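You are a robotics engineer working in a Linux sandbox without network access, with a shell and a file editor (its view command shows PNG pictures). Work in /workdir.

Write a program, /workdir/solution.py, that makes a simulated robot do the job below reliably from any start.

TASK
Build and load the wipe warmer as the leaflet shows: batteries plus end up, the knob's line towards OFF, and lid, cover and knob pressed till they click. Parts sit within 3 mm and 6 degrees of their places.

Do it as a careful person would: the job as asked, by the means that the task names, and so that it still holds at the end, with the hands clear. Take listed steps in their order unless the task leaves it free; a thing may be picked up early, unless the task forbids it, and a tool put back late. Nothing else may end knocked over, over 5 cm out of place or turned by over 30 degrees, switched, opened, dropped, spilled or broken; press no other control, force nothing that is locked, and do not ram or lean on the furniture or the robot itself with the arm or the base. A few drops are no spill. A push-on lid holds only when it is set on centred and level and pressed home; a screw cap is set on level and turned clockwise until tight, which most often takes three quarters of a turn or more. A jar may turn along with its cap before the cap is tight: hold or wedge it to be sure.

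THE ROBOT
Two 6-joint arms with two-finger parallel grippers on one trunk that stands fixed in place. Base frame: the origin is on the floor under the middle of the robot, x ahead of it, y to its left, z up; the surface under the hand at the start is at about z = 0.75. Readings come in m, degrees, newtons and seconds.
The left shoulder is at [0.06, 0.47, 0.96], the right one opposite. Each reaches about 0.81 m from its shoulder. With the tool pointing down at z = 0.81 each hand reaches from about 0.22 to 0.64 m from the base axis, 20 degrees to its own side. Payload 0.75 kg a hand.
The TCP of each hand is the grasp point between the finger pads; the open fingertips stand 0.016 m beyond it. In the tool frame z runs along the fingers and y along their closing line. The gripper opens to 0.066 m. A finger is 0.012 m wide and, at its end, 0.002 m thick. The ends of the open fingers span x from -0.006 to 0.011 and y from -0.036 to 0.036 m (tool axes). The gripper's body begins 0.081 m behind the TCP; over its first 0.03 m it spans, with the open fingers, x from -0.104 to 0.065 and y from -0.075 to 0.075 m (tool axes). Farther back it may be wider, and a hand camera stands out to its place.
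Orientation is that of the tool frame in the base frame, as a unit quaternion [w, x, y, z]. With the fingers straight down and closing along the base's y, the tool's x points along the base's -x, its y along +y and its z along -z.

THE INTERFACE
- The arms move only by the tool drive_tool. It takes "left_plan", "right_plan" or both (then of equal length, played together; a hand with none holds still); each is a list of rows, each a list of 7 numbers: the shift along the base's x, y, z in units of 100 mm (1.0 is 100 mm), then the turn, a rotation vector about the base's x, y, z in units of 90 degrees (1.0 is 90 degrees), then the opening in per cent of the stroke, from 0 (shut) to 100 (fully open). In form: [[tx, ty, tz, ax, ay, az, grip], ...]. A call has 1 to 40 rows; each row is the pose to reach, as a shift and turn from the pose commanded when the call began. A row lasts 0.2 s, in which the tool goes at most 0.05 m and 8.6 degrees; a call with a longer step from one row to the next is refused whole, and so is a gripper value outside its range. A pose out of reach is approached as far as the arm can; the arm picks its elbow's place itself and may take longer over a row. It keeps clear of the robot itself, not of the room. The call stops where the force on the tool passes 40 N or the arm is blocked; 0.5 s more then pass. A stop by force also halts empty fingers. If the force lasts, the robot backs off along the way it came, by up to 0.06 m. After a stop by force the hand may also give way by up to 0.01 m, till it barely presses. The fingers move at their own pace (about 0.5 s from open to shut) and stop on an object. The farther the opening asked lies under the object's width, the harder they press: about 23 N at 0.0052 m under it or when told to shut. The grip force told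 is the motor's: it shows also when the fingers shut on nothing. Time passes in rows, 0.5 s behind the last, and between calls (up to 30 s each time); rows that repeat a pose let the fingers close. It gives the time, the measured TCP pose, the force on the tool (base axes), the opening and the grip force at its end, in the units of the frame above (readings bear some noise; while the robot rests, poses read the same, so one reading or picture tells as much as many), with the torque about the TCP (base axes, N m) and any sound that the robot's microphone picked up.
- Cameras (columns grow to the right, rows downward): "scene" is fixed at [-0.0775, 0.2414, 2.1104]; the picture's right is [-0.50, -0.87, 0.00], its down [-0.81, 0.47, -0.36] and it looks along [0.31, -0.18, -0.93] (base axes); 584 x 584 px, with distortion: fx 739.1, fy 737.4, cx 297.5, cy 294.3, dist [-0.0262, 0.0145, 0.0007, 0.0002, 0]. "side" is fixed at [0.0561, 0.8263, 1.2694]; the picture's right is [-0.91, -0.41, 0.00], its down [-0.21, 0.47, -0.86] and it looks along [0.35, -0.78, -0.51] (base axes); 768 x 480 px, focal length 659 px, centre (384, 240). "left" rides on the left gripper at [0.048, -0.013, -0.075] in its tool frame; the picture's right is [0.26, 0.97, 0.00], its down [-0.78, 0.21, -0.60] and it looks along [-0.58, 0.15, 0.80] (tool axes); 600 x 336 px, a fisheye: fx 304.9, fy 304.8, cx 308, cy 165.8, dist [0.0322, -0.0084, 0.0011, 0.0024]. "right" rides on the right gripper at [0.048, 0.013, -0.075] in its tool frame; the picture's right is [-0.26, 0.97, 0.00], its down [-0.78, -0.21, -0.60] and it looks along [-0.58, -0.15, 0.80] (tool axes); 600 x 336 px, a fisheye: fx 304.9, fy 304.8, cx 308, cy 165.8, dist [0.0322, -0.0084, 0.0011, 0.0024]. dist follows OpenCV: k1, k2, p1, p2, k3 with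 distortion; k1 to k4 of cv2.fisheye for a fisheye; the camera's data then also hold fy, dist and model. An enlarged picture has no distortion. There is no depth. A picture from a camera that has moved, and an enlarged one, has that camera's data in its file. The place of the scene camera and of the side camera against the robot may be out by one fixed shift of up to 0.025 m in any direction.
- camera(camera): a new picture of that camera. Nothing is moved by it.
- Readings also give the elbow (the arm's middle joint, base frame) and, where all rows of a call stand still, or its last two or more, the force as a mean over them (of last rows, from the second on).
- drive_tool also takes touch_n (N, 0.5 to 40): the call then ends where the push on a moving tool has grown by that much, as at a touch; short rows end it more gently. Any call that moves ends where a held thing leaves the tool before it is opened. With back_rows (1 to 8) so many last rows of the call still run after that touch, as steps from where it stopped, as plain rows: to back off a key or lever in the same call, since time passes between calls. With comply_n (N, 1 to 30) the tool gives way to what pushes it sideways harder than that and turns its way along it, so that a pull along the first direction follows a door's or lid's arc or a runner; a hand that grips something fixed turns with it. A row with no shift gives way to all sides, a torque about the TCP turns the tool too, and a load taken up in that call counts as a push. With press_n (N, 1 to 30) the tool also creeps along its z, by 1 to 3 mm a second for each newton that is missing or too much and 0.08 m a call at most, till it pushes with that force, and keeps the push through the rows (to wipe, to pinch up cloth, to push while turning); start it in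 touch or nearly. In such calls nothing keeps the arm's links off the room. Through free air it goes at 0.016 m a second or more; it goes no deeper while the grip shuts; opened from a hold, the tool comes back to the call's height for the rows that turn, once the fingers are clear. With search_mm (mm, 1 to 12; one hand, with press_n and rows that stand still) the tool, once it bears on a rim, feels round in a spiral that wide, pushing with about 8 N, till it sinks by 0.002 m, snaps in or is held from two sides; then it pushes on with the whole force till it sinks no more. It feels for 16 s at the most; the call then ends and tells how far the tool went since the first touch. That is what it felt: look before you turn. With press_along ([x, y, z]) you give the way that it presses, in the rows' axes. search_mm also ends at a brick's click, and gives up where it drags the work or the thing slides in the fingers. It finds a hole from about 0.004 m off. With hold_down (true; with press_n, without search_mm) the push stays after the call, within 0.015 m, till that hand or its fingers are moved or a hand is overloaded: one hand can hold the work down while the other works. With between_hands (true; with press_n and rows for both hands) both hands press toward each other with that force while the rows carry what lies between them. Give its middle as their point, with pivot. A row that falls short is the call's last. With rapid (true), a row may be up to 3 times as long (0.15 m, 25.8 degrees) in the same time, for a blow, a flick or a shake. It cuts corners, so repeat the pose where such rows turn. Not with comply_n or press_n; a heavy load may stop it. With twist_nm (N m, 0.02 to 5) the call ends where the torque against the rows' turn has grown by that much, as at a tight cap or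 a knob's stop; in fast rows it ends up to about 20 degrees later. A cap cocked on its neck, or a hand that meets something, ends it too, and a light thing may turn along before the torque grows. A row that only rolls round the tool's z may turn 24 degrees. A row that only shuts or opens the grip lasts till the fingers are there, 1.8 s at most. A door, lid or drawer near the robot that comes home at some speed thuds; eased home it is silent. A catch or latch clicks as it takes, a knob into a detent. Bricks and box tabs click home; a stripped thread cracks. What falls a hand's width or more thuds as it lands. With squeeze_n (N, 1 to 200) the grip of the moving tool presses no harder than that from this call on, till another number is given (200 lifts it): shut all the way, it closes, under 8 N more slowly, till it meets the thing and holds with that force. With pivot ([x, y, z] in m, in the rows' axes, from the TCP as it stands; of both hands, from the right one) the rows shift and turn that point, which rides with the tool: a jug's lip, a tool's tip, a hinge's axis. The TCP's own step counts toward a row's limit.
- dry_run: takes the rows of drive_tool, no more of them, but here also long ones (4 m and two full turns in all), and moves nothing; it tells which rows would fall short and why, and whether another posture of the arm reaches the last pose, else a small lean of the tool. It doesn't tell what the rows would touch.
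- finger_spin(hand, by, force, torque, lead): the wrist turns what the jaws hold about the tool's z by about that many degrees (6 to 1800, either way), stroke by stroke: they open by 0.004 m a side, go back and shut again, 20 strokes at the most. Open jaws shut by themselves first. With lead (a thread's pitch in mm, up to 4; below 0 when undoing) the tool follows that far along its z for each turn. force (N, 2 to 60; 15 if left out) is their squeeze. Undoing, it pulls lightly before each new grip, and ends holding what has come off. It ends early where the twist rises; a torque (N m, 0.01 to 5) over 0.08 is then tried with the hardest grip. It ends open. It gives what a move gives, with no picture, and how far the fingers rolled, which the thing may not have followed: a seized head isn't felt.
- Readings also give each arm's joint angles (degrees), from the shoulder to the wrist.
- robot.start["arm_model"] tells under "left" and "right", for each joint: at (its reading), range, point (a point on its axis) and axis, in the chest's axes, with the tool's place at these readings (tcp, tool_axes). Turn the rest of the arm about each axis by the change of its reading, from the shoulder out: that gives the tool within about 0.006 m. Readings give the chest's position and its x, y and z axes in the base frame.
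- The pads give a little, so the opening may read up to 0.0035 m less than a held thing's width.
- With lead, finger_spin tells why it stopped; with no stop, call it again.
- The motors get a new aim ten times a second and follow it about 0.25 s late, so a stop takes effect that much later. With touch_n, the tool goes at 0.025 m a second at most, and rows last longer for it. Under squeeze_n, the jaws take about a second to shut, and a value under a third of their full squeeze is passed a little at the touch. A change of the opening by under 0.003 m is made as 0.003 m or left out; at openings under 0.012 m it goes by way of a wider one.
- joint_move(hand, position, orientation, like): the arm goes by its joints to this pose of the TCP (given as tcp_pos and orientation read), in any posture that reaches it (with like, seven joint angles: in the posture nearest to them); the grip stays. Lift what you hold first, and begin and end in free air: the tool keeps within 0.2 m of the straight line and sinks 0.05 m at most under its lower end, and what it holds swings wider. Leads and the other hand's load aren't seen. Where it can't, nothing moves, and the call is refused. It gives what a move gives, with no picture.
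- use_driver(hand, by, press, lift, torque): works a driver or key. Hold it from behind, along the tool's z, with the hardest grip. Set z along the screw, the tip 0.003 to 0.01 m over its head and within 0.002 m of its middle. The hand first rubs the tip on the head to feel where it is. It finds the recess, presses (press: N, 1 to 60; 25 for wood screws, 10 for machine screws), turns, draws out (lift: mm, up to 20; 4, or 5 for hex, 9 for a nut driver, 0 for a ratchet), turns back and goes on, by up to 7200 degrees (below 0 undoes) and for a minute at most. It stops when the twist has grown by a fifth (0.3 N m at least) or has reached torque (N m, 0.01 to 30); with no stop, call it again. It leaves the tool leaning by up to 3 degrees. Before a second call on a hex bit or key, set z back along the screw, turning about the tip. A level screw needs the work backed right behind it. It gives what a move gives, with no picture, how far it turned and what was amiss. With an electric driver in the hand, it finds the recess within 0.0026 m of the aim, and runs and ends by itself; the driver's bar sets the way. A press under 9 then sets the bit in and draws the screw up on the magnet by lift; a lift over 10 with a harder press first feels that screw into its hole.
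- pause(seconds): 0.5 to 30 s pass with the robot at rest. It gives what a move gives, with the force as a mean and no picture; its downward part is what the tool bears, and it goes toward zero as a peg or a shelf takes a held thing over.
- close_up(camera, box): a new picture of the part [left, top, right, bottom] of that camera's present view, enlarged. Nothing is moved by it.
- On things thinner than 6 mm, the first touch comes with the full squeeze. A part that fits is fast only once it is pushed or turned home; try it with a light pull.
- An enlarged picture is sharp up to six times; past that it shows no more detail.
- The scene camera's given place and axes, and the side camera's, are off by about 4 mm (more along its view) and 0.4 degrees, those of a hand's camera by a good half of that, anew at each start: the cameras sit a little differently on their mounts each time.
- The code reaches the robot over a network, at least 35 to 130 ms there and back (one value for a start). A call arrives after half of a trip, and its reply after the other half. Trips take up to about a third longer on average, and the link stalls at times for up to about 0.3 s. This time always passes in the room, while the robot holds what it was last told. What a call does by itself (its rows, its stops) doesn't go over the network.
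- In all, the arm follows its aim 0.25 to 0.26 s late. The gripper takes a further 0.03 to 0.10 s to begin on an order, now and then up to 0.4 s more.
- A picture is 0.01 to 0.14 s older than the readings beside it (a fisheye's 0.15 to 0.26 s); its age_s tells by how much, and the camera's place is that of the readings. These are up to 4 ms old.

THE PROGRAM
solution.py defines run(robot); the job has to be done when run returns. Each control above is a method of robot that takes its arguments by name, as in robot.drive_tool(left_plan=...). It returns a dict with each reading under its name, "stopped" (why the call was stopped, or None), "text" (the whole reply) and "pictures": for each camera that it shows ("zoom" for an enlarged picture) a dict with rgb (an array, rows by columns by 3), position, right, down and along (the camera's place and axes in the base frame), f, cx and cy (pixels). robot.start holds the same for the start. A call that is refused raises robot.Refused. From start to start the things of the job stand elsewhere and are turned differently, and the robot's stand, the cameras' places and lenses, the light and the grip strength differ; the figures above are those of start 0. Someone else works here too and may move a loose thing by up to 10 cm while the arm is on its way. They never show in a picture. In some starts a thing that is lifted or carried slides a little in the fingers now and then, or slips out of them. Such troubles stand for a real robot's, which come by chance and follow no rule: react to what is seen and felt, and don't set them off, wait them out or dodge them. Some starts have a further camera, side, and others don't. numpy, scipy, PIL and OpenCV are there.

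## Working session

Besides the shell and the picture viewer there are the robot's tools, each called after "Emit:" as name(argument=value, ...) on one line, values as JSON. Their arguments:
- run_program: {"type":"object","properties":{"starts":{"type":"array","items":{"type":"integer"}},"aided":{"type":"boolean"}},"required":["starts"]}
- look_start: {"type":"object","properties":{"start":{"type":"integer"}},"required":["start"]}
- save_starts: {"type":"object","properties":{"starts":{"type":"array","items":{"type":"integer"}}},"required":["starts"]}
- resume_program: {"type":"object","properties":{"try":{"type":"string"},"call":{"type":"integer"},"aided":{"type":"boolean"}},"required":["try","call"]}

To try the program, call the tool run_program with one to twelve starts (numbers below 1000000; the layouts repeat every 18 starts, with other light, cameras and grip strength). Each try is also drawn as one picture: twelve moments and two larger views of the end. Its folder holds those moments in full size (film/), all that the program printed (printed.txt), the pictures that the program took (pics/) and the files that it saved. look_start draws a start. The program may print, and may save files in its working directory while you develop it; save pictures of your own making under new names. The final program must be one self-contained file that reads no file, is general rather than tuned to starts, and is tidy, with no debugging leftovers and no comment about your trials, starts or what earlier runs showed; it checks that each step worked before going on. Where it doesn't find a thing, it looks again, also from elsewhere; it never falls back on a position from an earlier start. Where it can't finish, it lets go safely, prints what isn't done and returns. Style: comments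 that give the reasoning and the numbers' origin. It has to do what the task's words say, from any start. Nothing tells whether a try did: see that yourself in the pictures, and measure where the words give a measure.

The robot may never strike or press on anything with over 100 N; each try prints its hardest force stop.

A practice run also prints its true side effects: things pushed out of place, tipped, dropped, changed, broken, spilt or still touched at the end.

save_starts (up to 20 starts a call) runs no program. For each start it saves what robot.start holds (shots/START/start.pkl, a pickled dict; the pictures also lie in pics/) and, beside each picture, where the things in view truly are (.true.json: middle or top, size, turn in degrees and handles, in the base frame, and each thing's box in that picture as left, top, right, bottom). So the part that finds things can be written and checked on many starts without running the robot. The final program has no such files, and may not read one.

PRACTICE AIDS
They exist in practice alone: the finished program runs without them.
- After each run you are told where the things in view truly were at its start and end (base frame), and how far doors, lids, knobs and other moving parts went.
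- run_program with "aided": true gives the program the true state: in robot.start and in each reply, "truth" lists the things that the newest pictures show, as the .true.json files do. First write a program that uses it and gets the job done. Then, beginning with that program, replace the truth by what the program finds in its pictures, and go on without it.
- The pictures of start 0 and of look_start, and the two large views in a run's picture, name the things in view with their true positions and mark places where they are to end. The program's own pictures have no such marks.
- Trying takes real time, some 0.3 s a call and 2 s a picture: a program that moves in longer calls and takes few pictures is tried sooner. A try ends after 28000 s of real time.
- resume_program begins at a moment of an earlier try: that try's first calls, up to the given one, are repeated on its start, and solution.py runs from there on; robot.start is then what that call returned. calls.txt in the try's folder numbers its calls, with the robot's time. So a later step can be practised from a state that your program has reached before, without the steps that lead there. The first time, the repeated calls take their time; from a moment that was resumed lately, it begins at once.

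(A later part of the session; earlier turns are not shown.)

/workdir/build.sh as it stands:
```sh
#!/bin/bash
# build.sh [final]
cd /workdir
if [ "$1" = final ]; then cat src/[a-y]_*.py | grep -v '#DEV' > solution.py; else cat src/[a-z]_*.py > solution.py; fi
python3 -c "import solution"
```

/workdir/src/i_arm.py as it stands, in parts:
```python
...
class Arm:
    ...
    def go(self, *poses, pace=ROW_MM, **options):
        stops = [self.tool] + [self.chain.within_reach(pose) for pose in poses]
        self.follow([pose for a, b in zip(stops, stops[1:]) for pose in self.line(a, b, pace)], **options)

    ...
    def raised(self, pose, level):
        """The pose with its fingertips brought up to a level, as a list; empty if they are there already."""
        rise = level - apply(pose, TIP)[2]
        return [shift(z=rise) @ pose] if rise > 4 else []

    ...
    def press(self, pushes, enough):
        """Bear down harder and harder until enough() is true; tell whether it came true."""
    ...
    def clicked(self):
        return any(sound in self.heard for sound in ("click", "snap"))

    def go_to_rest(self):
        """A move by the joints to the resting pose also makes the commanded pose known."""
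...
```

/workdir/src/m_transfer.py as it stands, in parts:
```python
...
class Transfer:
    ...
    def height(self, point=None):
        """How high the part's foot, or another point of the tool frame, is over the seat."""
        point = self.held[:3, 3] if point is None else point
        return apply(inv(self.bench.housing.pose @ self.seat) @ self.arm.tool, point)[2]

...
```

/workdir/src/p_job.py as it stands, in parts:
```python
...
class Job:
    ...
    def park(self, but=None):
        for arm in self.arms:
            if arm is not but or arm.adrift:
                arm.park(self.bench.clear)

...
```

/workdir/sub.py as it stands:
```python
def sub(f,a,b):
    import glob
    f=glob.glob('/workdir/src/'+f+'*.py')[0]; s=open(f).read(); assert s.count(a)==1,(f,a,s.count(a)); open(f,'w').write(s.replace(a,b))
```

```bash
cd /workdir && python3 - <<'E'
from sub import sub
sub('i_',"""            self.go(*self.raised(self.tool, level), self.gate, self.rest)
            if self.adrift:
                self.go_to_rest()
""","""            self.go(*self.raised(self.tool, level), self.gate, self.rest)
""")
sub('p_','''    def park(self, but=None):
        for arm in self.arms:
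            if arm is not but or arm.adrift:
                arm.park(self.bench.clear)
''','''    def park(self, but=None):
        """Take the arms out of the way. A stop of either changes the commanded poses of both."""
        adrift = any(arm.adrift for arm in self.arms)
        for arm in self.arms:
            if arm is not but or adrift:
                arm.park(self.bench.clear)
        for arm in self.arms if adrift else ():
            arm.go_to_rest()
''')
sub('m_',"""        start, spare = self.height(), 4.5 if kind.clicks else 3.0      # an open catch keeps a part 2 mm up
""","""        start = self.height()
""")
sub('m_',"""            if not arm.press((6, 12), lambda: self.height() < goal + spare):
""","""            # An open catch keeps a part 2 mm up. One that seems to stick near the bottom of a
            # deep hole may just have slid in the fingers; it is let go and felt for afterwards.
            limit = max(goal + (4.5 if kind.clicks else 3), min(kind.drop + 14, kind.mouth - DEEP))
            if not arm.press((6, 12), lambda: self.height() < limit):
""")
sub('m_',"""and the robot stops at 40
""","""and the robot stops at 40
DEEP = 20.0                              # so far inside its hole a part can't miss its seat
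""")
sub('m_',"if self.kind.drop or self.kind.clicks and not self.arm.clicked():","if self.kind.mouth > DEEP or self.kind.clicks and not self.arm.clicked():")
E
./build.sh; grep -h '=====' runs/023*/log.txt | awk '{print $(NF-1)}' | sort -n | uniq -c | tr '\n' ';'; echo; for r in 014 015 018 022 023; do echo $r $(ls -d runs/$r* | wc -l) $(grep -c 'PRINT.*left the tool\|PRINT.*has slipped' runs/$r*/log.txt | cut -d: -f2 | tr '\n' ' '); done; grep -v '!!' runs/023_start131/log.txt | sed -n '/PRINT Heater plate, attempt 1/,/PRINT Heater plate, attempt 2/p' | cut -c1-220
```

```text
     72 0.00;     26 2.50;     13 5.00;     13 7.50;      5 10.00;      2 12.50;      7 15.00;      4 17.50;      1 20.00;      1 22.50;      1 25.00;      2 27.50;
014 4 0 0 0 0
015 12 0 0 0 0 0 1 0 0 0 0 0 0
018 9 0 0 0 0 0 1 0 0 3
022 9 0 0 0 1 0 0 0 0 0
023 12 1 0 2 1 0 4 0 0 0 0 1 0
PRINT Heater plate, attempt 1: stopped in row 13 (left hand): the held thing left the tool; the commanded pose is now the measured one
c93 188s v034 findh [0.91, 0.51, 0.4, 0.44]
c95 188s found ['heater plate', 'wipe stack'] 0.93 2 1
c95 188s loose []
c101 218s v035 hunt [393.5 -10.4] [(0.77, 86, array([400.8, 54.8, 749.9]), 11), (0.56, 133, array([571.9, 94.4, 786.1]), 7), (0.55, 310, array([388.2, -10.1, 826.6]), 7)]
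c101 218s v036 hunt
c101 218s v037 hunt
c107 256s v038 hunt [385.3 -47.2] [(0.56, 129, array([573. , 93.3, 786.3]), 8), (0.54, 270, array([388.9, -9.7, 826.7]), 7), (0.54, 261, array([386.6, -18.1, 827.6]), 8)]
c107 256s v039 hunt
c107 256s v040 hunt
c114 301s v041 hunt [518.4 229.1] [(0.94, 422, array([447.9, 227.7, 779.5]), 16), (0.94, 419, array([447.9, 227.6, 779.5]), 16), (0.94, 418, array([447.9, 227.7, 779.5]), 16)]
c114 301s v042 hunt
c114 301s v043 hunt
c114 301s ===== heater plate left 0.42 5.00 5
c116 330s v044 part 0.97 168.81 [ 1.2 -0.9 3.2 -1.3 -1.4 0.3]
c118 333s v045 part 0.91 137.31 [-0.7 0. -0.2 0.2 0.3 -0.1]
PRINT Heater plate, attempt 2: stopped in row 8 (left hand): the held thing left the tool; the commanded pose is now the measured one
```

```bash
cd /workdir && for f in runs/020*/; do echo "## $f"; grep 'PRINT\| loose \|== right' $f/log.txt | cut -c1-190; done; for f in runs/015_start78 runs/018_start113 runs/018_start116 runs/022_start120; do echo "## $f"; grep -v '!!' $f/log.txt | awk '/=====/{h=$0} /PRINT.*left the tool/{print h; print; w=1} w&&/ hunt \[/{print; w=0}' | cut -c1-170; done
```

```text
## runs/020_start100/
c25 60s loose [(array([ 396., -117., 779.]), -82.0, 0), (array([ 460., -108., 779.]), -82.0, 0)]
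PRINT Battery, attempt 1: injected drop
c72 132s loose [(array([383., -79., 776.]), 119.0, 118), (array([ 493., -137., 767.]), 2.0, 90)]
c111 251s == right right 5.69 70.00 [ 616. -265.8 753.3] 0.00
PRINT Battery, attempt 2: the battery is not where it was expected
c131 312s loose [(array([383., -79., 776.]), 120.0, 118), (array([ 626., -230., 767.]), -59.0, 90)]
c170 434s == right right 9.00 110.00 [ 578.4 -254.2 766.3] 90.00
c187 489s == right right 3.88 50.00 [ 527.1 -278.6 753.3] 0.00
c228 573s loose [(array([383., -79., 776.]), 122.0, 118), (array([367., -2., 803.]), 26.0, 0)]
PRINT Battery, attempt 1: no battery was found
c258 653s loose [(array([383., -79., 776.]), 122.0, 118), (array([367., -2., 803.]), 26.0, 0)]
PRINT Battery, attempt 2: no battery was found
c288 742s loose [(array([383., -79., 776.]), 122.0, 118), (array([367., -2., 803.]), 26.0, 0)]
PRINT Battery, attempt 3: neither arm can stand the battery up
c325 867s loose [(array([383., -79., 776.]), 122.0, 118), (array([367., -2., 803.]), 26.0, 0)]
PRINT Battery, attempt 4: neither arm can stand the battery up
c355 958s loose [(array([383., -79., 776.]), 122.0, 118), (array([367., -2., 803.]), 26.0, 0)]
PRINT Battery, attempt 5: no battery was found
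c385 1063s loose [(array([383., -79., 776.]), 122.0, 118), (array([367., -2., 803.]), 26.0, 0)]
PRINT Battery, attempt 6: no battery was found
c415 1158s loose [(array([383., -79., 776.]), 122.0, 118), (array([367., -2., 803.]), 26.0, 0)]
PRINT Battery, attempt 7: no battery was found
PRINT Not done, these are not in: battery, battery cover, knob
## runs/020_start101/
c25 62s loose [(array([ 290., -225., 779.]), -102.0, 0), (array([ 353., -239., 779.]), -102.0, 0)]
PRINT Battery, attempt 1: injected drop
c38 87s loose [(array([ 290., -225., 779.]), -102.0, 0), (array([ 381., -265., 767.]), 125.0, 90)]
c50 125s == right right 3.90 50.00 [ 429.5 -276.2 752.5] 0.00
PRINT Battery, attempt 1: injected drop
c104 233s loose [(array([ 431., -101., 803.]), -85.0, 0), (array([ 439., -231., 776.]), -103.0, 90)]
c110 252s == right right 4.18 50.00 [ 429.6 -276. 752.5] 0.00
PRINT Battery cover, attempt 1: the battery cover is not where it was expected
c160 359s loose [(array([ 357., -279., 764.]), -102.0, 0)]
PRINT Battery cover, attempt 2: injected drop
c178 408s loose [(array([ 357., -277., 764.]), -102.0, 0)]
PRINT Knob, attempt 1: injected drop
c221 494s loose [(array([ 293., -352., 763.]), -102.0, 0)]
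PRINT The wipe warmer is built and loaded.
## runs/020_start98/
c25 65s loose [(array([ 365., -102., 779.]), -80.0, 0), (array([428., -90., 779.]), -80.0, 0)]
PRINT Battery, attempt 1: injected drop
c109 170s loose [(array([ 365., -102., 779.]), -80.0, 0), (array([470., -88., 767.]), -179.0, 90)]
c121 210s == right right 8.73 100.00 [ 518.3 -152.7 765.3] 90.00
c138 267s == right right 3.94 50.00 [ 523.7 -135. 752.3] 0.00
PRINT Battery, attempt 2: the battery is not between the fingers
c147 288s loose [(array([ 365., -102., 779.]), -80.0, 0), (array([ 531., -173., 777.]), 30.0, 90)]
c153 308s == right right 3.59 40.00 [ 568. -126.9 752.3] 0.00
PRINT Battery, attempt 1: the battery is not where it was expected
c198 408s loose [(array([335., 25., 803.]), -72.0, 0), (array([623., -26., 763.]), 11.0, 90)]
PRINT Battery, attempt 2: neither arm can stand the battery up
c243 583s loose [(array([335., 25., 803.]), -72.0, 0), (array([623., -26., 763.]), 11.0, 90)]
PRINT Battery, attempt 3: neither arm can stand the battery up
c288 757s loose [(array([335., 25., 803.]), -72.0, 0), (array([623., -26., 763.]), 11.0, 90)]
PRINT Battery, attempt 4: neither arm can stand the battery up
c333 937s loose [(array([335., 25., 803.]), -72.0, 0), (array([623., -26., 763.]), 11.0, 90)]
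PRINT Battery, attempt 5: neither arm can stand the battery up
c378 1128s loose [(array([335., 25., 803.]), -72.0, 0), (array([623., -26., 763.]), 11.0, 90)]
PRINT Battery, attempt 6: neither arm can stand the battery up
c423 1317s loose [(array([335., 25., 803.]), -72.0, 0), (array([623., -26., 763.]), 11.0, 90)]
PRINT Battery, attempt 7: neither arm can stand the battery up
PRINT Not done, these are not in: battery, battery cover, knob
## runs/020_start99/
c25 69s loose [(array([ 356., -148., 779.]), -79.0, 0), (array([ 420., -135., 779.]), -79.0, 0)]
PRINT Battery, attempt 1: injected drop
c152 201s loose [(array([ 342., -195., 772.]), -44.0, 77), (array([ 420., -135., 779.]), -79.0, 0)]
c164 240s == right right 6.63 60.00 [ 504.9 -132.3 752.2] 0.00
PRINT Battery, attempt 1: injected drop
c217 356s loose [(array([ 459., -106., 772.]), -73.0, 104), (array([385., -20., 803.]), -66.0, 0)]
c223 378s == right right 8.62 100.00 [ 492.6 -110.5 765.2] 90.00
c236 428s == right right 3.86 50.00 [ 505.1 -132.2 752.2] 0.00
PRINT Battery cover, attempt 1: injected drop
c289 527s loose [(array([ 401., -204., 764.]), -76.0, 0)]
PRINT Knob, attempt 1: injected drop
c332 615s loose [(array([ 411., -265., 763.]), -78.0, 0)]
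PRINT The wipe warmer is built and loaded.
## runs/015_start78
c187 382s ===== press plate right 0.18 0.00 44
PRINT Press plate, attempt 1: stopped in row 7 (right hand): the held thing left the tool; the commanded pose is now the measured one
## runs/018_start113
c188 434s ===== press plate right 0.48 0.00 22
PRINT Press plate, attempt 1: stopped in row 8 (right hand): the held thing left the tool; the commanded pose is now the measured one
c208 489s v069 hunt [ 470.9 -435.7] [(0.92, 164, array([ 470.6, -438.4, 751.4]), 7), (0.9, 164, array([ 470.8, -438.7, 750.9]), 7), (0.9, 156, array([ 470.7, -439. , 750.
## runs/018_start116
c48 132s ===== twin tub left 0.09 0.00 15.20
PRINT Twin tub, attempt 1: stopped in row 7 (left hand): the held thing left the tool; the commanded pose is now the measured one
c68 187s v022 hunt [446.4 494.5] [(0.83, 1275, array([447.7, 495.3, 776. ]), 1), (0.83, 1275, array([447.6, 495.3, 776.1]), 1), (0.83, 1272, array([447.7, 495.4, 776. ]),
c296 607s ===== battery right 0.33 0.00 26
PRINT Battery, attempt 1: stopped in row 7 (right hand): the held thing left the tool; the commanded pose is now the measured one
c317 660s v105 hunt [ 364.3 -103.9] [(0.87, 178, array([425.4, -91.6, 777.7]), 1), (0.87, 178, array([425.4, -91.6, 777.7]), 1), (0.87, 214, array([ 361.3, -102.5, 777.8]
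c364 810s ===== battery right 0.32 0.00 26
PRINT Battery, attempt 1: stopped in row 8 (right hand): the held thing left the tool; the commanded pose is now the measured one
c384 862s v124 hunt [429. -89.4] [(0.69, 253, array([ 354.6, -115. , 765.3]), 89), (0.69, 252, array([ 354.7, -115. , 765.4]), 90), (0.69, 249, array([ 354.6, -114.9, 765
## runs/022_start120
c25 69s ===== heater plate left 0.33 0.00 5
PRINT Heater plate, attempt 1: stopped in row 7 (left hand): the held thing left the tool; the commanded pose is now the measured one
c46 136s v014 hunt [432.7 318.8] [(0.96, 559, array([431.4, 320.7, 765.5]), 1), (0.96, 559, array([431.4, 320.7, 765.6]), 1), (0.96, 559, array([431.4, 320.7, 765.6]), 1)
```

Emit:
run_program(starts=[137,139,140,141,142,143,144,145,146,147,148,149])

```text
start 137: the program ran to its end; ended at 685 s after 356 calls; force stops 0; side effects: none; picture: runs/025_start137/film.png
truly, at the start (base frame, m): warmer housing middle [0.466, -0.035, 0.788], turned -122.0 degrees; heater plate middle [0.423, 0.34, 0.767], turned -99.0 degrees; twin tub middle [0.561, 0.318, 0.776], turned -99.0 degrees; wipe stack middle [0.402, 0.21, 0.769], turned -99.0 degrees; press plate middle [0.284, -0.416, 0.761], turned -102.0 degrees; wipe stack middle [0.54, 0.187, 0.769], turned -99.0 degrees; press plate middle [0.421, -0.446, 0.761], turned -102.0 degrees; battery middle [0.29, -0.225, 0.779], turned -102.0 degrees; battery middle [0.353, -0.239, 0.779], turned -102.0 degrees; warmer lid middle [0.452, -0.314, 0.77], turned -102.0 degrees; battery cover middle [0.306, -0.292, 0.764], turned -102.0 degrees; heat knob middle [0.293, -0.354, 0.763], turned -102.0 degrees; parts tray middle [0.484, 0.28, 0.757], turned -99.0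 degrees; parts tray middle [0.371, -0.345, 0.757], turned -102.0 degrees; wipe warmer leaflet middle [0.683, -0.056, 0.883], turned -99.0 degrees
truly, at the end (base frame, m): warmer housing middle [0.357, -0.032, 0.788], turned -93.0 degrees; heater plate middle [0.36, 0.007, 0.771], turned -93.0 degrees; twin tub middle [0.359, 0.007, 0.784], turned -93.0 degrees; wipe stack middle [0.357, -0.028, 0.781], turned -93.0 degrees; press plate middle [0.36, 0.042, 0.803], turned -93.0 degrees; wipe stack middle [0.361, 0.041, 0.781], turned -93.0 degrees; press plate middle [0.358, -0.027, 0.803], turned -93.0 degrees; battery middle [0.359, -0.107, 0.803], turned -96.0 degrees; battery middle [0.388, -0.108, 0.803], turned -103.0 degrees; warmer lid middle [0.359, 0.006, 0.824], turned -93.0 degrees; battery cover middle [0.373, -0.107, 0.824], turned -93.0 degrees; heat knob middle [0.318, -0.105, 0.823], turned -93.0 degrees
truly, parts that move: yellow bottle lid turns from 0 (shut) to 150 (open) degrees: -0 at the start, -0 to -0 on the way, -0 at the end; cream bottle lid turns from 0 (shut) to 150 (open) degrees: -0 at the start, -0 to -0 on the way, -0 at the end; navy bottle lid turns from 0 (shut) to 150 (open) degrees: -0 at the start, -0 to -0 on the way, -0 at the end
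Battery, attempt 1: stopped in row 6 (right hand): the held thing left the tool; the commanded pose is now the measured one
The wipe warmer is built and loaded.

start 139: the program ran to its end; ended at 735 s after 365 calls; force stops 0; side effects: none; picture: runs/025_start139/film.png
truly, at the start (base frame, m): warmer housing middle [0.404, -0.032, 0.788], turned -94.0 degrees; heater plate middle [0.401, 0.319, 0.767], turned -95.0 degrees; twin tub middle [0.54, 0.305, 0.776], turned -95.0 degrees; wipe stack middle [0.389, 0.187, 0.769], turned -95.0 degrees; press plate middle [0.303, -0.428, 0.761], turned -98.0 degrees; wipe stack middle [0.528, 0.174, 0.769], turned -95.0 degrees; press plate middle [0.442, -0.447, 0.761], turned -98.0 degrees; battery middle [0.295, -0.237, 0.779], turned -98.0 degrees; battery middle [0.359, -0.246, 0.779], turned -98.0 degrees; warmer lid middle [0.463, -0.313, 0.77], turned -98.0 degrees; battery cover middle [0.316, -0.302, 0.764], turned -98.0 degrees; heat knob middle [0.307, -0.365, 0.763], turned -98.0 degrees; parts tray middle [0.385, -0.35, 0.757], turned -98.0 degrees; parts tray middle [0.466, 0.262, 0.757], turned -95.0 degrees; wipe warmer leaflet middle [0.686, -0.06, 0.883], turned -95.0 degrees
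truly, at the end (base frame, m): warmer housing middle [0.404, -0.032, 0.788], turned -94.0 degrees; heater plate middle [0.407, 0.006, 0.771], turned -94.0 degrees; twin tub middle [0.407, 0.006, 0.784], turned -94.0 degrees; wipe stack middle [0.41, 0.041, 0.781], turned -94.0 degrees; press plate middle [0.404, -0.028, 0.803], turned -94.0 degrees; wipe stack middle [0.404, -0.03, 0.781], turned -94.0 degrees; press plate middle [0.408, 0.039, 0.803], turned -94.0 degrees; battery middle [0.433, -0.109, 0.803], turned -107.0 degrees; battery middle [0.404, -0.107, 0.803], turned -70.0 degrees; warmer lid middle [0.407, 0.006, 0.824], turned -94.0 degrees; battery cover middle [0.418, -0.108, 0.824], turned -94.0 degrees; heat knob middle [0.362, -0.104, 0.823], turned -94.0 degrees
truly, parts that move: yellow bottle lid turns from 0 (shut) to 150 (open) degrees: -0 at the start, -0 to -0 on the way, -0 at the end
Wipe stack, attempt 1: stopped in row 7 (left hand): the held thing left the tool; the commanded pose is now the measured one
Wipe stack, attempt 2: the fingers did not get to their place
The wipe warmer is built and loaded.

start 140: the program ran to its end; ended at 557 s after 149 calls; force stops 0; side effects: none; picture: runs/025_start140/film.png
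truly, at the start (base frame, m): warmer housing middle [0.528, -0.046, 0.788], turned -98.0 degrees; heater plate middle [0.489, 0.31, 0.767], turned -103.0 degrees; twin tub middle [0.628, 0.306, 0.776], turned 163.0 degrees; wipe stack middle [0.459, 0.181, 0.769], turned -103.0 degrees; press plate middle [0.346, -0.399, 0.761], turned -103.0 degrees; wipe stack middle [0.595, 0.149, 0.769], turned -103.0 degrees; press plate middle [0.483, -0.43, 0.761], turned -103.0 degrees; battery middle [0.353, -0.208, 0.779], turned -103.0 degrees; battery middle [0.417, -0.222, 0.779], turned -103.0 degrees; warmer lid middle [0.515, -0.297, 0.77], turned -103.0 degrees; battery cover middle [0.369, -0.275, 0.764], turned -103.0 degrees; heat knob middle [0.355, -0.336, 0.763], turned -103.0 degrees; parts tray middle [0.434, -0.328, 0.757], turned -103.0 degrees; parts tray middle [0.546, 0.245, 0.757], turned -103.0 degrees; wet wipe middle [0.713, -0.389, 0.759], its own corners [[0.728, -0.373, 0.756], [0.766, -0.357, 0.753], [0.656, -0.425, 0.772], [0.662, -0.439, 0.75]], 27% lying open
truly, at the end (base frame, m): warmer housing middle [0.387, -0.035, 0.788], turned -97.0 degrees; heater plate middle [0.391, 0.003, 0.771], turned -96.0 degrees; twin tub middle [0.628, 0.306, 0.776], turned 163.0 degrees; wipe stack middle [0.459, 0.181, 0.769], turned -103.0 degrees; press plate middle [0.346, -0.399, 0.761], turned -103.0 degrees; wipe stack middle [0.595, 0.149, 0.769], turned -103.0 degrees; press plate middle [0.483, -0.43, 0.761], turned -103.0 degrees; battery middle [0.353, -0.208, 0.779], turned -103.0 degrees; battery middle [0.417, -0.222, 0.779], turned -103.0 degrees; warmer lid middle [0.515, -0.297, 0.77], turned -103.0 degrees; battery cover middle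 [0.369, -0.275, 0.764], turned -103.0 degrees; heat knob middle [0.355, -0.336, 0.763], turned -103.0 degrees
truly, parts that move: yellow bottle lid turns from 0 (shut) to 150 (open) degrees: -0 at the start, -0 to -0 on the way, -0 at the end; cream bottle lid turns from 0 (shut) to 150 (open) degrees: -0 at the start, -0 to -0 on the way, -0 at the end
Twin tub, attempt 1: neither arm can bring the twin tub to its place
Twin tub, attempt 2: neither arm can bring the twin tub to its place
Twin tub, attempt 3: neither arm can bring the twin tub to its place
Twin tub, attempt 4: neither arm can bring the twin tub to its place
Twin tub, attempt 5: neither arm can bring the twin tub to its place
Twin tub, attempt 6: neither arm can bring the twin tub to its place
Twin tub, attempt 7: neither arm can bring the twin tub to its place
Not done, these are not in: twin tub, wipe stack, wipe stack, press plate, press plate, lid, battery, battery, battery cover, knob

start 141: the program ran to its end; ended at 558 s after 297 calls; force stops 0; side effects: none; picture: runs/025_start141/film.png
truly, at the start (base frame, m): warmer housing middle [0.374, 0.023, 0.788], turned -38.0 degrees; heater plate middle [0.356, 0.365, 0.767], turned -95.0 degrees; twin tub middle [0.495, 0.352, 0.776], turned -95.0 degrees; wipe stack middle [0.345, 0.233, 0.769], turned -95.0 degrees; press plate middle [0.266, -0.413, 0.761], turned -97.0 degrees; wipe stack middle [0.484, 0.221, 0.769], turned -95.0 degrees; press plate middle [0.405, -0.431, 0.761], turned -97.0 degrees; battery middle [0.256, -0.222, 0.779], turned -97.0 degrees; battery middle [0.321, -0.23, 0.779], turned -97.0 degrees; warmer lid middle [0.425, -0.296, 0.77], turned -97.0 degrees; battery cover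 middle [0.278, -0.287, 0.764], turned -97.0 degrees; heat knob middle [0.27, -0.35, 0.763], turned -97.0 degrees; parts tray middle [0.421, 0.309, 0.757], turned -95.0 degrees; wipe warmer leaflet middle [0.646, -0.024, 0.883], turned -95.0 degrees; parts tray middle [0.347, -0.335, 0.757], turned -97.0 degrees
truly, at the end (base frame, m): warmer housing middle [0.374, 0.023, 0.788], turned -38.0 degrees; heater plate middle [0.344, 0.047, 0.771], turned 142.0 degrees; twin tub middle [0.345, 0.047, 0.784], turned 142.0 degrees; wipe stack middle [0.373, 0.025, 0.781], turned 142.0 degrees; press plate middle [0.372, 0.025, 0.803], turned -38.0 degrees; wipe stack middle [0.318, 0.07, 0.781], turned 142.0 degrees; press plate middle [0.318, 0.07, 0.803], turned -38.0 degrees; battery middle [0.436, -0.019, 0.803], turned -86.0 degrees; battery middle [0.455, 0.005, 0.803], turned -93.0 degrees; warmer lid middle [0.344, 0.047, 0.824], turned -38.0 degrees; battery cover middle [0.446, -0.007, 0.824], turned -39.0 degrees; heat knob middle [0.411, -0.051, 0.823], turned -38.0 degrees
truly, parts that move: yellow bottle lid turns from 0 (shut) to 150 (open) degrees: -0 at the start, -0 to -0 on the way, -0 at the end; navy bottle lid turns from 0 (shut) to 150 (open) degrees: -0 at the start, -0 to -0 on the way, -0 at the end
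The wipe warmer is built and loaded.

start 142: the program ran to its end; ended at 564 s after 303 calls; force stops 0; side effects: none; picture: runs/025_start142/film.png
truly, at the start (base frame, m): warmer housing middle [0.402, 0.018, 0.788], turned -32.0 degrees; heater plate middle [0.351, 0.35, 0.767], turned -90.0 degrees; twin tub middle [0.491, 0.35, 0.776], turned -90.0 degrees; wipe stack middle [0.351, 0.218, 0.769], turned -90.0 degrees; press plate middle [0.333, -0.363, 0.761], turned -88.0 degrees; wipe stack middle [0.491, 0.218, 0.769], turned -90.0 degrees; press plate middle [0.473, -0.358, 0.761], turned -88.0 degrees; battery middle [0.291, -0.176, 0.779], turned -88.0 degrees; battery middle [0.356, -0.174, 0.779], turned -88.0 degrees; warmer lid middle [0.47, -0.222, 0.77], turned -88.0 degrees; battery cover middle [0.323, -0.237, 0.764], turned -88.0 degrees; heat knob middle [0.325, -0.3, 0.763], turned -88.0 degrees; parts tray middle [0.399, -0.272, 0.757], turned -88.0 degrees; parts tray middle [0.421, 0.3, 0.757], turned -90.0 degrees; wipe warmer leaflet middle [0.67, 0.0, 0.883], turned -90.0 degrees; wet wipe middle [0.693, -0.287, 0.759], its own corners [[0.705, -0.268, 0.756], [0.74, -0.245, 0.753], [0.644, -0.333, 0.772], [0.653, -0.346, 0.75]], 27% lying open
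truly, at the end (base frame, m): warmer housing middle [0.402, 0.018, 0.788], turned -32.0 degrees; heater plate middle [0.37, 0.038, 0.771], turned 148.0 degrees; twin tub middle [0.37, 0.039, 0.784], turned 148.0 degrees; wipe stack middle [0.399, 0.019, 0.781], turned 147.0 degrees; press plate middle [0.399, 0.021, 0.803], turned -32.0 degrees; wipe stack middle [0.341, 0.058, 0.781], turned 148.0 degrees; press plate middle [0.341, 0.057, 0.803], turned -33.0 degrees; battery middle [0.468, -0.018, 0.803], turned -81.0 degrees; battery middle [0.484, 0.008, 0.803], turned -89.0 degrees; warmer lid middle [0.37, 0.038, 0.824], turned -32.0 degrees; battery cover middle [0.476, -0.005, 0.824], turned -32.0 degrees; heat knob middle [0.446, -0.052, 0.823], turned -32.0 degrees
truly, parts that move: navy bottle lid turns from 0 (shut) to 150 (open) degrees: -0 at the start, -0 to -0 on the way, -0 at the end; navy bottle lid turns from 0 (shut) to 150 (open) degrees: -0 at the start, -0 to -0 on the way, -0 at the end; yellow bottle lid turns from 0 (shut) to 150 (open) degrees: -0 at the start, -0 to -0 on the way, -0 at the end
The wipe warmer is built and loaded.

start 143: the program ran to its end; ended at 620 s after 344 calls; force stops 0; side effects: none; picture: runs/025_start143/film.png
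truly, at the start (base frame, m): warmer housing middle [0.41, 0.1, 0.788], turned -78.0 degrees; heater plate middle [0.314, 0.409, 0.767], turned -80.0 degrees; twin tub middle [0.452, 0.432, 0.776], turned -80.0 degrees; wipe stack middle [0.337, 0.278, 0.769], turned -80.0 degrees; press plate middle [0.425, -0.354, 0.761], turned -79.0 degrees; wipe stack middle [0.475, 0.302, 0.769], turned -80.0 degrees; press plate middle [0.563, -0.328, 0.761], turned -79.0 degrees; battery middle [0.356, -0.176, 0.779], turned -79.0 degrees; battery middle [0.42, -0.164, 0.779], turned -79.0 degrees; warmer lid middle [0.54, -0.194, 0.77], turned -79.0 degrees; battery cover middle [0.397, -0.231, 0.764], turned -79.0 degrees; heat knob middle [0.409, -0.293, 0.763], turned -79.0 degrees; parts tray middle [0.392, 0.371, 0.757], turned -80.0 degrees; wipe warmer leaflet middle [0.689, 0.118, 0.883], turned -80.0 degrees; parts tray middle [0.478, -0.254, 0.757], turned -79.0 degrees
truly, at the end (base frame, m): warmer housing middle [0.362, 0.006, 0.788], turned -78.0 degrees; heater plate middle [0.355, 0.043, 0.771], turned -78.0 degrees; twin tub middle [0.355, 0.042, 0.784], turned -78.0 degrees; wipe stack middle [0.361, 0.009, 0.781], turned -78.0 degrees; press plate middle [0.362, 0.008, 0.803], turned -78.0 degrees; wipe stack middle [0.349, 0.078, 0.781], turned -78.0 degrees; press plate middle [0.347, 0.075, 0.803], turned -78.0 degrees; battery middle [0.412, -0.06, 0.803], turned -79.0 degrees; battery middle [0.382, -0.066, 0.803], turned -76.0 degrees; warmer lid middle [0.354, 0.043, 0.824], turned -78.0 degrees; battery cover middle [0.397, -0.064, 0.824], turned -78.0 degrees; heat knob middle [0.342, -0.075, 0.823], turned -78.0 degrees
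truly, parts that move: yellow bottle lid turns from 0 (shut) to 150 (open) degrees: -0 at the start, -0 to -0 on the way, -0 at the end
The wipe warmer is built and loaded.

start 144: the program ran to its end; ended at 664 s after 326 calls; force stops 0; side effects: none; picture: runs/025_start144/film.png
truly, at the start (base frame, m): warmer housing middle [0.378, 0.006, 0.788], turned 6.0 degrees; heater plate middle [0.353, 0.368, 0.767], turned -93.0 degrees; twin tub middle [0.473, 0.36, 0.776], turned 89.0 degrees; wipe stack middle [0.345, 0.236, 0.769], turned -93.0 degrees; press plate middle [0.288, -0.33, 0.761], turned -98.0 degrees; wipe stack middle [0.485, 0.228, 0.769], turned -93.0 degrees; press plate middle [0.426, -0.35, 0.761], turned -98.0 degrees; battery middle [0.281, -0.139, 0.779], turned -98.0 degrees; battery middle [0.345, -0.148, 0.779], turned -98.0 degrees; warmer lid middle [0.448, -0.216, 0.77], turned -98.0 degrees; battery cover middle [0.301, -0.204, 0.764], turned -98.0 degrees; heat knob middle [0.292, -0.267, 0.763], turned -98.0 degrees; parts tray middle [0.37, -0.253, 0.757], turned -98.0 degrees; parts tray middle [0.42, 0.314, 0.757], turned -93.0 degrees; wipe warmer leaflet middle [0.658, -0.01, 0.883], turned -94.0 degrees; wet wipe middle [0.659, -0.287, 0.759], its own corners [[0.671, -0.269, 0.756], [0.707, -0.248, 0.753], [0.607, -0.331, 0.772], [0.615, -0.344, 0.75]], 27% lying open
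truly, at the end (base frame, m): warmer housing middle [0.335, -0.027, 0.788], turned -4.0 degrees; heater plate middle [0.297, -0.025, 0.771], turned 176.0 degrees; twin tub middle [0.298, -0.025, 0.784], turned -4.0 degrees; wipe stack middle [0.333, -0.027, 0.781], turned 176.0 degrees; press plate middle [0.332, -0.027, 0.803], turned -4.0 degrees; wipe stack middle [0.263, -0.022, 0.781], turned 176.0 degrees; press plate middle [0.262, -0.023, 0.803], turned -3.0 degrees; battery middle [0.412, 0.003, 0.803], turned -107.0 degrees; battery middle [0.41, -0.027, 0.803], turned -92.0 degrees; warmer lid middle [0.297, -0.025, 0.824], turned -4.0 degrees; battery cover middle [0.411, -0.012, 0.824], turned -4.0 degrees; heat knob middle [0.408, -0.068, 0.823], turned -4.0 degrees
truly, parts that move: yellow bottle lid turns from 0 (shut) to 150 (open) degrees: -0 at the start, -0 to -0 on the way, -0 at the end
Wipe stack, attempt 1: the wipe stack is not where it was expected
The wipe warmer is built and loaded.

start 145: the program ran to its end; ended at 640 s after 351 calls; force stops 0; side effects: none; picture: runs/025_start145/film.png
truly, at the start (base frame, m): warmer housing middle [0.411, 0.016, 0.788], turned 108.0 degrees; heater plate middle [0.305, 0.369, 0.767], turned -90.0 degrees; twin tub middle [0.445, 0.368, 0.776], turned -90.0 degrees; wipe stack middle [0.305, 0.237, 0.769], turned -90.0 degrees; press plate middle [0.315, -0.377, 0.761], turned -92.0 degrees; wipe stack middle [0.445, 0.236, 0.769], turned -90.0 degrees; press plate middle [0.454, -0.382, 0.761], turned -92.0 degrees; battery middle [0.287, -0.188, 0.779], turned -92.0 degrees; battery middle [0.352, -0.19, 0.779], turned -92.0 degrees; warmer lid middle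 [0.462, -0.246, 0.77], turned -92.0 degrees; battery cover middle [0.314, -0.251, 0.764], turned -92.0 degrees; heat knob middle [0.312, -0.314, 0.763], turned -92.0 degrees; parts tray middle [0.388, -0.292, 0.757], turned -92.0 degrees; parts tray middle [0.375, 0.319, 0.757], turned -90.0 degrees; wipe warmer leaflet middle [0.646, 0.025, 0.883], turned -88.0 degrees
truly, at the end (base frame, m): warmer housing middle [0.336, 0.013, 0.788], turned 168.0 degrees; heater plate middle [0.373, 0.006, 0.771], turned 168.0 degrees; twin tub middle [0.373, 0.006, 0.784], turned 168.0 degrees; wipe stack middle [0.338, 0.013, 0.781], turned 168.0 degrees; press plate middle [0.339, 0.013, 0.803], turned -12.0 degrees; wipe stack middle [0.406, -0.001, 0.781], turned 168.0 degrees; press plate middle [0.407, -0.002, 0.803], turned -12.0 degrees; battery middle [0.255, -0.006, 0.803], turned -63.0 degrees; battery middle [0.262, 0.024, 0.803], turned -51.0 degrees; warmer lid middle [0.373, 0.005, 0.824], turned -12.0 degrees; battery cover middle [0.258, 0.009, 0.824], turned -12.0 degrees; heat knob middle [0.27, 0.064, 0.823], turned 168.0 degrees
truly, parts that move: yellow bottle lid turns from 0 (shut) to 150 (open) degrees: -0 at the start, -0 to -0 on the way, -0 at the end; cream bottle lid turns from 0 (shut) to 150 (open) degrees: -0 at the start, -0 to -0 on the way, -0 at the end
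The wipe warmer is built and loaded.

start 146: the program ran to its end; ended at 660 s after 372 calls; force stops 0; side effects: none; picture: runs/025_start146/film.png
truly, at the start (base frame, m): warmer housing middle [0.458, 0.069, 0.788], turned 38.0 degrees; heater plate middle [0.324, 0.425, 0.767], turned -77.0 degrees; twin tub middle [0.461, 0.456, 0.776], turned -77.0 degrees; wipe stack middle [0.353, 0.296, 0.769], turned -77.0 degrees; press plate middle [0.483, -0.307, 0.761], turned -76.0 degrees; wipe stack middle [0.49, 0.327, 0.769], turned -77.0 degrees; press plate middle [0.619, -0.273, 0.761], turned -76.0 degrees; battery middle [0.403, -0.134, 0.779], turned -76.0 degrees; battery middle [0.466, -0.118, 0.779], turned -76.0 degrees; warmer lid middle [0.587, -0.141, 0.77], turned -76.0 degrees; battery cover middle [0.447, -0.186, 0.764], turned -76.0 degrees; heat knob middle [0.463, -0.248, 0.763], turned -76.0 degrees; parts tray middle [0.529, -0.205, 0.757], turned -76.0 degrees
truly, at the end (base frame, m): warmer housing middle [0.426, 0.023, 0.788], turned 173.0 degrees; heater plate middle [0.464, 0.018, 0.771], turned -7.0 degrees; twin tub middle [0.464, 0.018, 0.784], turned -6.0 degrees; wipe stack middle [0.43, 0.021, 0.781], turned -7.0 degrees; press plate middle [0.499, 0.013, 0.803], turned -6.0 degrees; wipe stack middle [0.499, 0.013, 0.781], turned -6.0 degrees; press plate middle [0.429, 0.023, 0.803], turned -6.0 degrees; battery middle [0.351, 0.026, 0.803], turned -74.0 degrees; battery middle [0.347, -0.004, 0.803], turned -50.0 degrees; warmer lid middle [0.463, 0.018, 0.824], turned -6.0 degrees; battery cover middle [0.349, 0.011, 0.824], turned -7.0 degrees; heat knob middle [0.355, 0.067, 0.823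], turned 174.0 degrees
truly, parts that move: yellow bottle lid turns from 0 (shut) to 150 (open) degrees: -0 at the start, -0 to -0 on the way, -0 at the end; cream bottle lid turns from 0 (shut) to 150 (open) degrees: -0 at the start, -0 to -0 on the way, -0 at the end
The wipe warmer is built and loaded.

start 147: the program ran to its end; ended at 711 s after 368 calls; force stops 0; side effects: none; picture: runs/025_start147/film.png
truly, at the start (base frame, m): warmer housing middle [0.374, 0.049, 0.788], turned 114.0 degrees; heater plate middle [0.264, 0.38, 0.767], turned -83.0 degrees; twin tub middle [0.403, 0.396, 0.776], turned -83.0 degrees; wipe stack middle [0.279, 0.249, 0.769], turned -83.0 degrees; press plate middle [0.334, -0.327, 0.761], turned -84.0 degrees; wipe stack middle [0.418, 0.265, 0.769], turned -83.0 degrees; press plate middle [0.473, -0.311, 0.761], turned -84.0 degrees; battery middle [0.278, -0.144, 0.779], turned -84.0 degrees; battery middle [0.343, -0.137, 0.779], turned -84.0 degrees; warmer lid middle [0.46, -0.176, 0.77], turned -84.0 degrees; battery cover middle [0.315, -0.202, 0.764], turned -84.0 degrees; heat knob middle [0.322, -0.265, 0.763], turned -84.0 degrees; parts tray middle [0.394, -0.231, 0.757], turned -84.0 degrees; parts tray middle [0.339, 0.339, 0.757], turned -83.0 degrees; wipe warmer leaflet middle [0.622, 0.069, 0.883], turned -83.0 degrees; wet wipe middle [0.678, -0.212, 0.759], its own corners [[0.688, -0.192, 0.756], [0.72, -0.165, 0.753], [0.635, -0.264, 0.772], [0.645, -0.275, 0.75]], 27% lying open
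truly, at the end (base frame, m): warmer housing middle [0.329, 0.046, 0.788], turned 136.0 degrees; heater plate middle [0.356, 0.02, 0.771], turned -44.0 degrees; twin tub middle [0.356, 0.02, 0.784], turned -44.0 degrees; wipe stack middle [0.33, 0.044, 0.781], turned 136.0 degrees; press plate middle [0.382, -0.005, 0.803], turned -44.0 degrees; wipe stack middle [0.381, -0.006, 0.781], turned 136.0 degrees; press plate middle [0.331, 0.045, 0.803], turned -44.0 degrees; battery middle [0.271, 0.095, 0.803], turned -57.0 degrees; battery middle [0.251, 0.074, 0.803], turned -58.0 degrees; warmer lid middle [0.356, 0.02, 0.824], turned -44.0 degrees; battery cover middle [0.261, 0.084, 0.824], turned -44.0 degrees; heat knob middle [0.3, 0.124, 0.823], turned 134.0 degrees
truly, parts that move: navy bottle lid turns from 0 (shut) to 150 (open) degrees: -0 at the start, -0 to -0 on the way, -0 at the end; cream bottle lid turns from 0 (shut) to 150 (open) degrees: -0 at the start, -0 to -0 on the way, -0 at the end
Twin tub, attempt 1: stopped in row 8 (left hand): the held thing left the tool; the commanded pose is now the measured one
The wipe warmer is built and loaded.

start 148: the program ran to its end; ended at 778 s after 376 calls; force stops 0; side effects: none; picture: runs/025_start148/film.png
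truly, at the start (base frame, m): warmer housing middle [0.44, -0.064, 0.788], turned 8.0 degrees; heater plate middle [0.486, 0.306, 0.767], turned -106.0 degrees; twin tub middle [0.621, 0.267, 0.776], turned -106.0 degrees; wipe stack middle [0.45, 0.179, 0.769], turned -106.0 degrees; press plate middle [0.302, -0.447, 0.761], turned -107.0 degrees; wipe stack middle [0.585, 0.14, 0.769], turned -106.0 degrees; press plate middle [0.435, -0.488, 0.761], turned -107.0 degrees; battery middle [0.324, -0.257, 0.779], turned -107.0 degrees; battery middle [0.386, -0.276, 0.779], turned -107.0 degrees; warmer lid middle [0.477, -0.359, 0.77], turned -107.0 degrees; battery cover middle [0.334, -0.325, 0.764], turned -107.0 degrees; heat knob middle [0.315, -0.385, 0.763], turned -107.0 degrees; parts tray middle [0.394, -0.384, 0.757], turned -107.0 degrees; parts tray middle [0.54, 0.239, 0.757], turned -106.0 degrees; wet wipe middle [0.678, -0.426, 0.759], its own corners [[0.694, -0.411, 0.756], [0.733, -0.397, 0.753], [0.62, -0.46, 0.772], [0.625, -0.475, 0.75]], 27% lying open; wipe warmer leaflet middle [0.722, -0.143, 0.883], turned -104.0 degrees
truly, at the end (base frame, m): warmer housing middle [0.406, -0.075, 0.788], turned -5.0 degrees; heater plate middle [0.367, -0.071, 0.771], turned 175.0 degrees; twin tub middle [0.367, -0.072, 0.784], turned 175.0 degrees; wipe stack middle [0.334, -0.069, 0.781], turned 174.0 degrees; press plate middle [0.403, -0.074, 0.803], turned -5.0 degrees; wipe stack middle [0.403, -0.076, 0.781], turned 175.0 degrees; press plate middle [0.332, -0.069, 0.803], turned -5.0 degrees; battery middle [0.484, -0.047, 0.803], turned -106.0 degrees; battery middle [0.481, -0.076, 0.803], turned -94.0 degrees; warmer lid middle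 [0.368, -0.072, 0.824], turned -5.0 degrees; battery cover middle [0.482, -0.062, 0.824], turned -5.0 degrees; heat knob middle [0.477, -0.118, 0.823], turned -5.0 degrees
truly, parts that move: yellow bottle lid turns from 0 (shut) to 150 (open) degrees: -0 at the start, -0 to -0 on the way, -0 at the end
Wipe stack, attempt 1: the wipe stack does not go home
The wipe warmer is built and loaded.

start 149: the program ran to its end; ended at 633 s after 352 calls; force stops 0; side effects: none; picture: runs/025_start149/film.png
truly, at the start (base frame, m): warmer housing middle [0.482, -0.053, 0.788], turned -69.0 degrees; heater plate middle [0.455, 0.295, 0.767], turned -100.0 degrees; twin tub middle [0.592, 0.271, 0.776], turned -100.0 degrees; wipe stack middle [0.432, 0.165, 0.769], turned -100.0 degrees; press plate middle [0.328, -0.411, 0.761], turned -100.0 degrees; wipe stack middle [0.57, 0.141, 0.769], turned -100.0 degrees; press plate middle [0.466, -0.434, 0.761], turned -100.0 degrees; battery middle [0.325, -0.22, 0.779], turned -100.0 degrees; battery middle [0.389, -0.231, 0.779], turned -100.0 degrees; warmer lid middle [0.491, -0.301, 0.77], turned -100.0 degrees; battery cover middle [0.344, -0.286, 0.764], turned -100.0 degrees; heat knob middle [0.334, -0.348, 0.763], turned -100.0 degrees; parts tray middle [0.412, -0.336, 0.757], turned -100.0 degrees; parts tray middle [0.515, 0.234, 0.757], turned -100.0 degrees; wipe warmer leaflet middle [0.71, -0.104, 0.883], turned -100.0 degrees; wet wipe middle [0.685, -0.39, 0.759], its own corners [[0.7, -0.373, 0.756], [0.738, -0.357, 0.753], [0.629, -0.427, 0.772], [0.636, -0.441, 0.75]], 27% lying open
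truly, at the end (base frame, m): warmer housing middle [0.389, -0.048, 0.788], turned -99.0 degrees; heater plate middle [0.395, -0.011, 0.771], turned -99.0 degrees; twin tub middle [0.395, -0.011, 0.784], turned -99.0 degrees; wipe stack middle [0.401, 0.023, 0.781], turned -99.0 degrees; press plate middle [0.4, 0.023, 0.803], turned -99.0 degrees; wipe stack middle [0.389, -0.046, 0.781], turned -99.0 degrees; press plate middle [0.389, -0.044, 0.803], turned -99.0 degrees; battery middle [0.382, -0.122, 0.803], turned -88.0 degrees; battery middle [0.412, -0.127, 0.803], turned -114.0 degrees; warmer lid middle [0.395, -0.01, 0.824], turned -99.0 degrees; battery cover middle [0.397, -0.125, 0.824], turned -99.0 degrees; heat knob middle [0.342, -0.116, 0.823], turned -99.0 degrees
truly, parts that move: navy bottle lid turns from 0 (shut) to 150 (open) degrees: -0 at the start, -0 to -0 on the way, -0 at the end; navy bottle lid turns from 0 (shut) to 150 (open) degrees: -0 at the start, -0 to -0 on the way, -0 at the end; yellow bottle lid turns from 0 (shut) to 150 (open) degrees: -0 at the start, -0 to -0 on the way, -0 at the end; cream bottle lid turns from 0 (shut) to 150 (open) degrees: -0 at the start, -0 to -0 on the way, -0 at the end
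Wipe stack, attempt 1: the wipe stack is not where it was expected
The wipe warmer is built and loaded.
```

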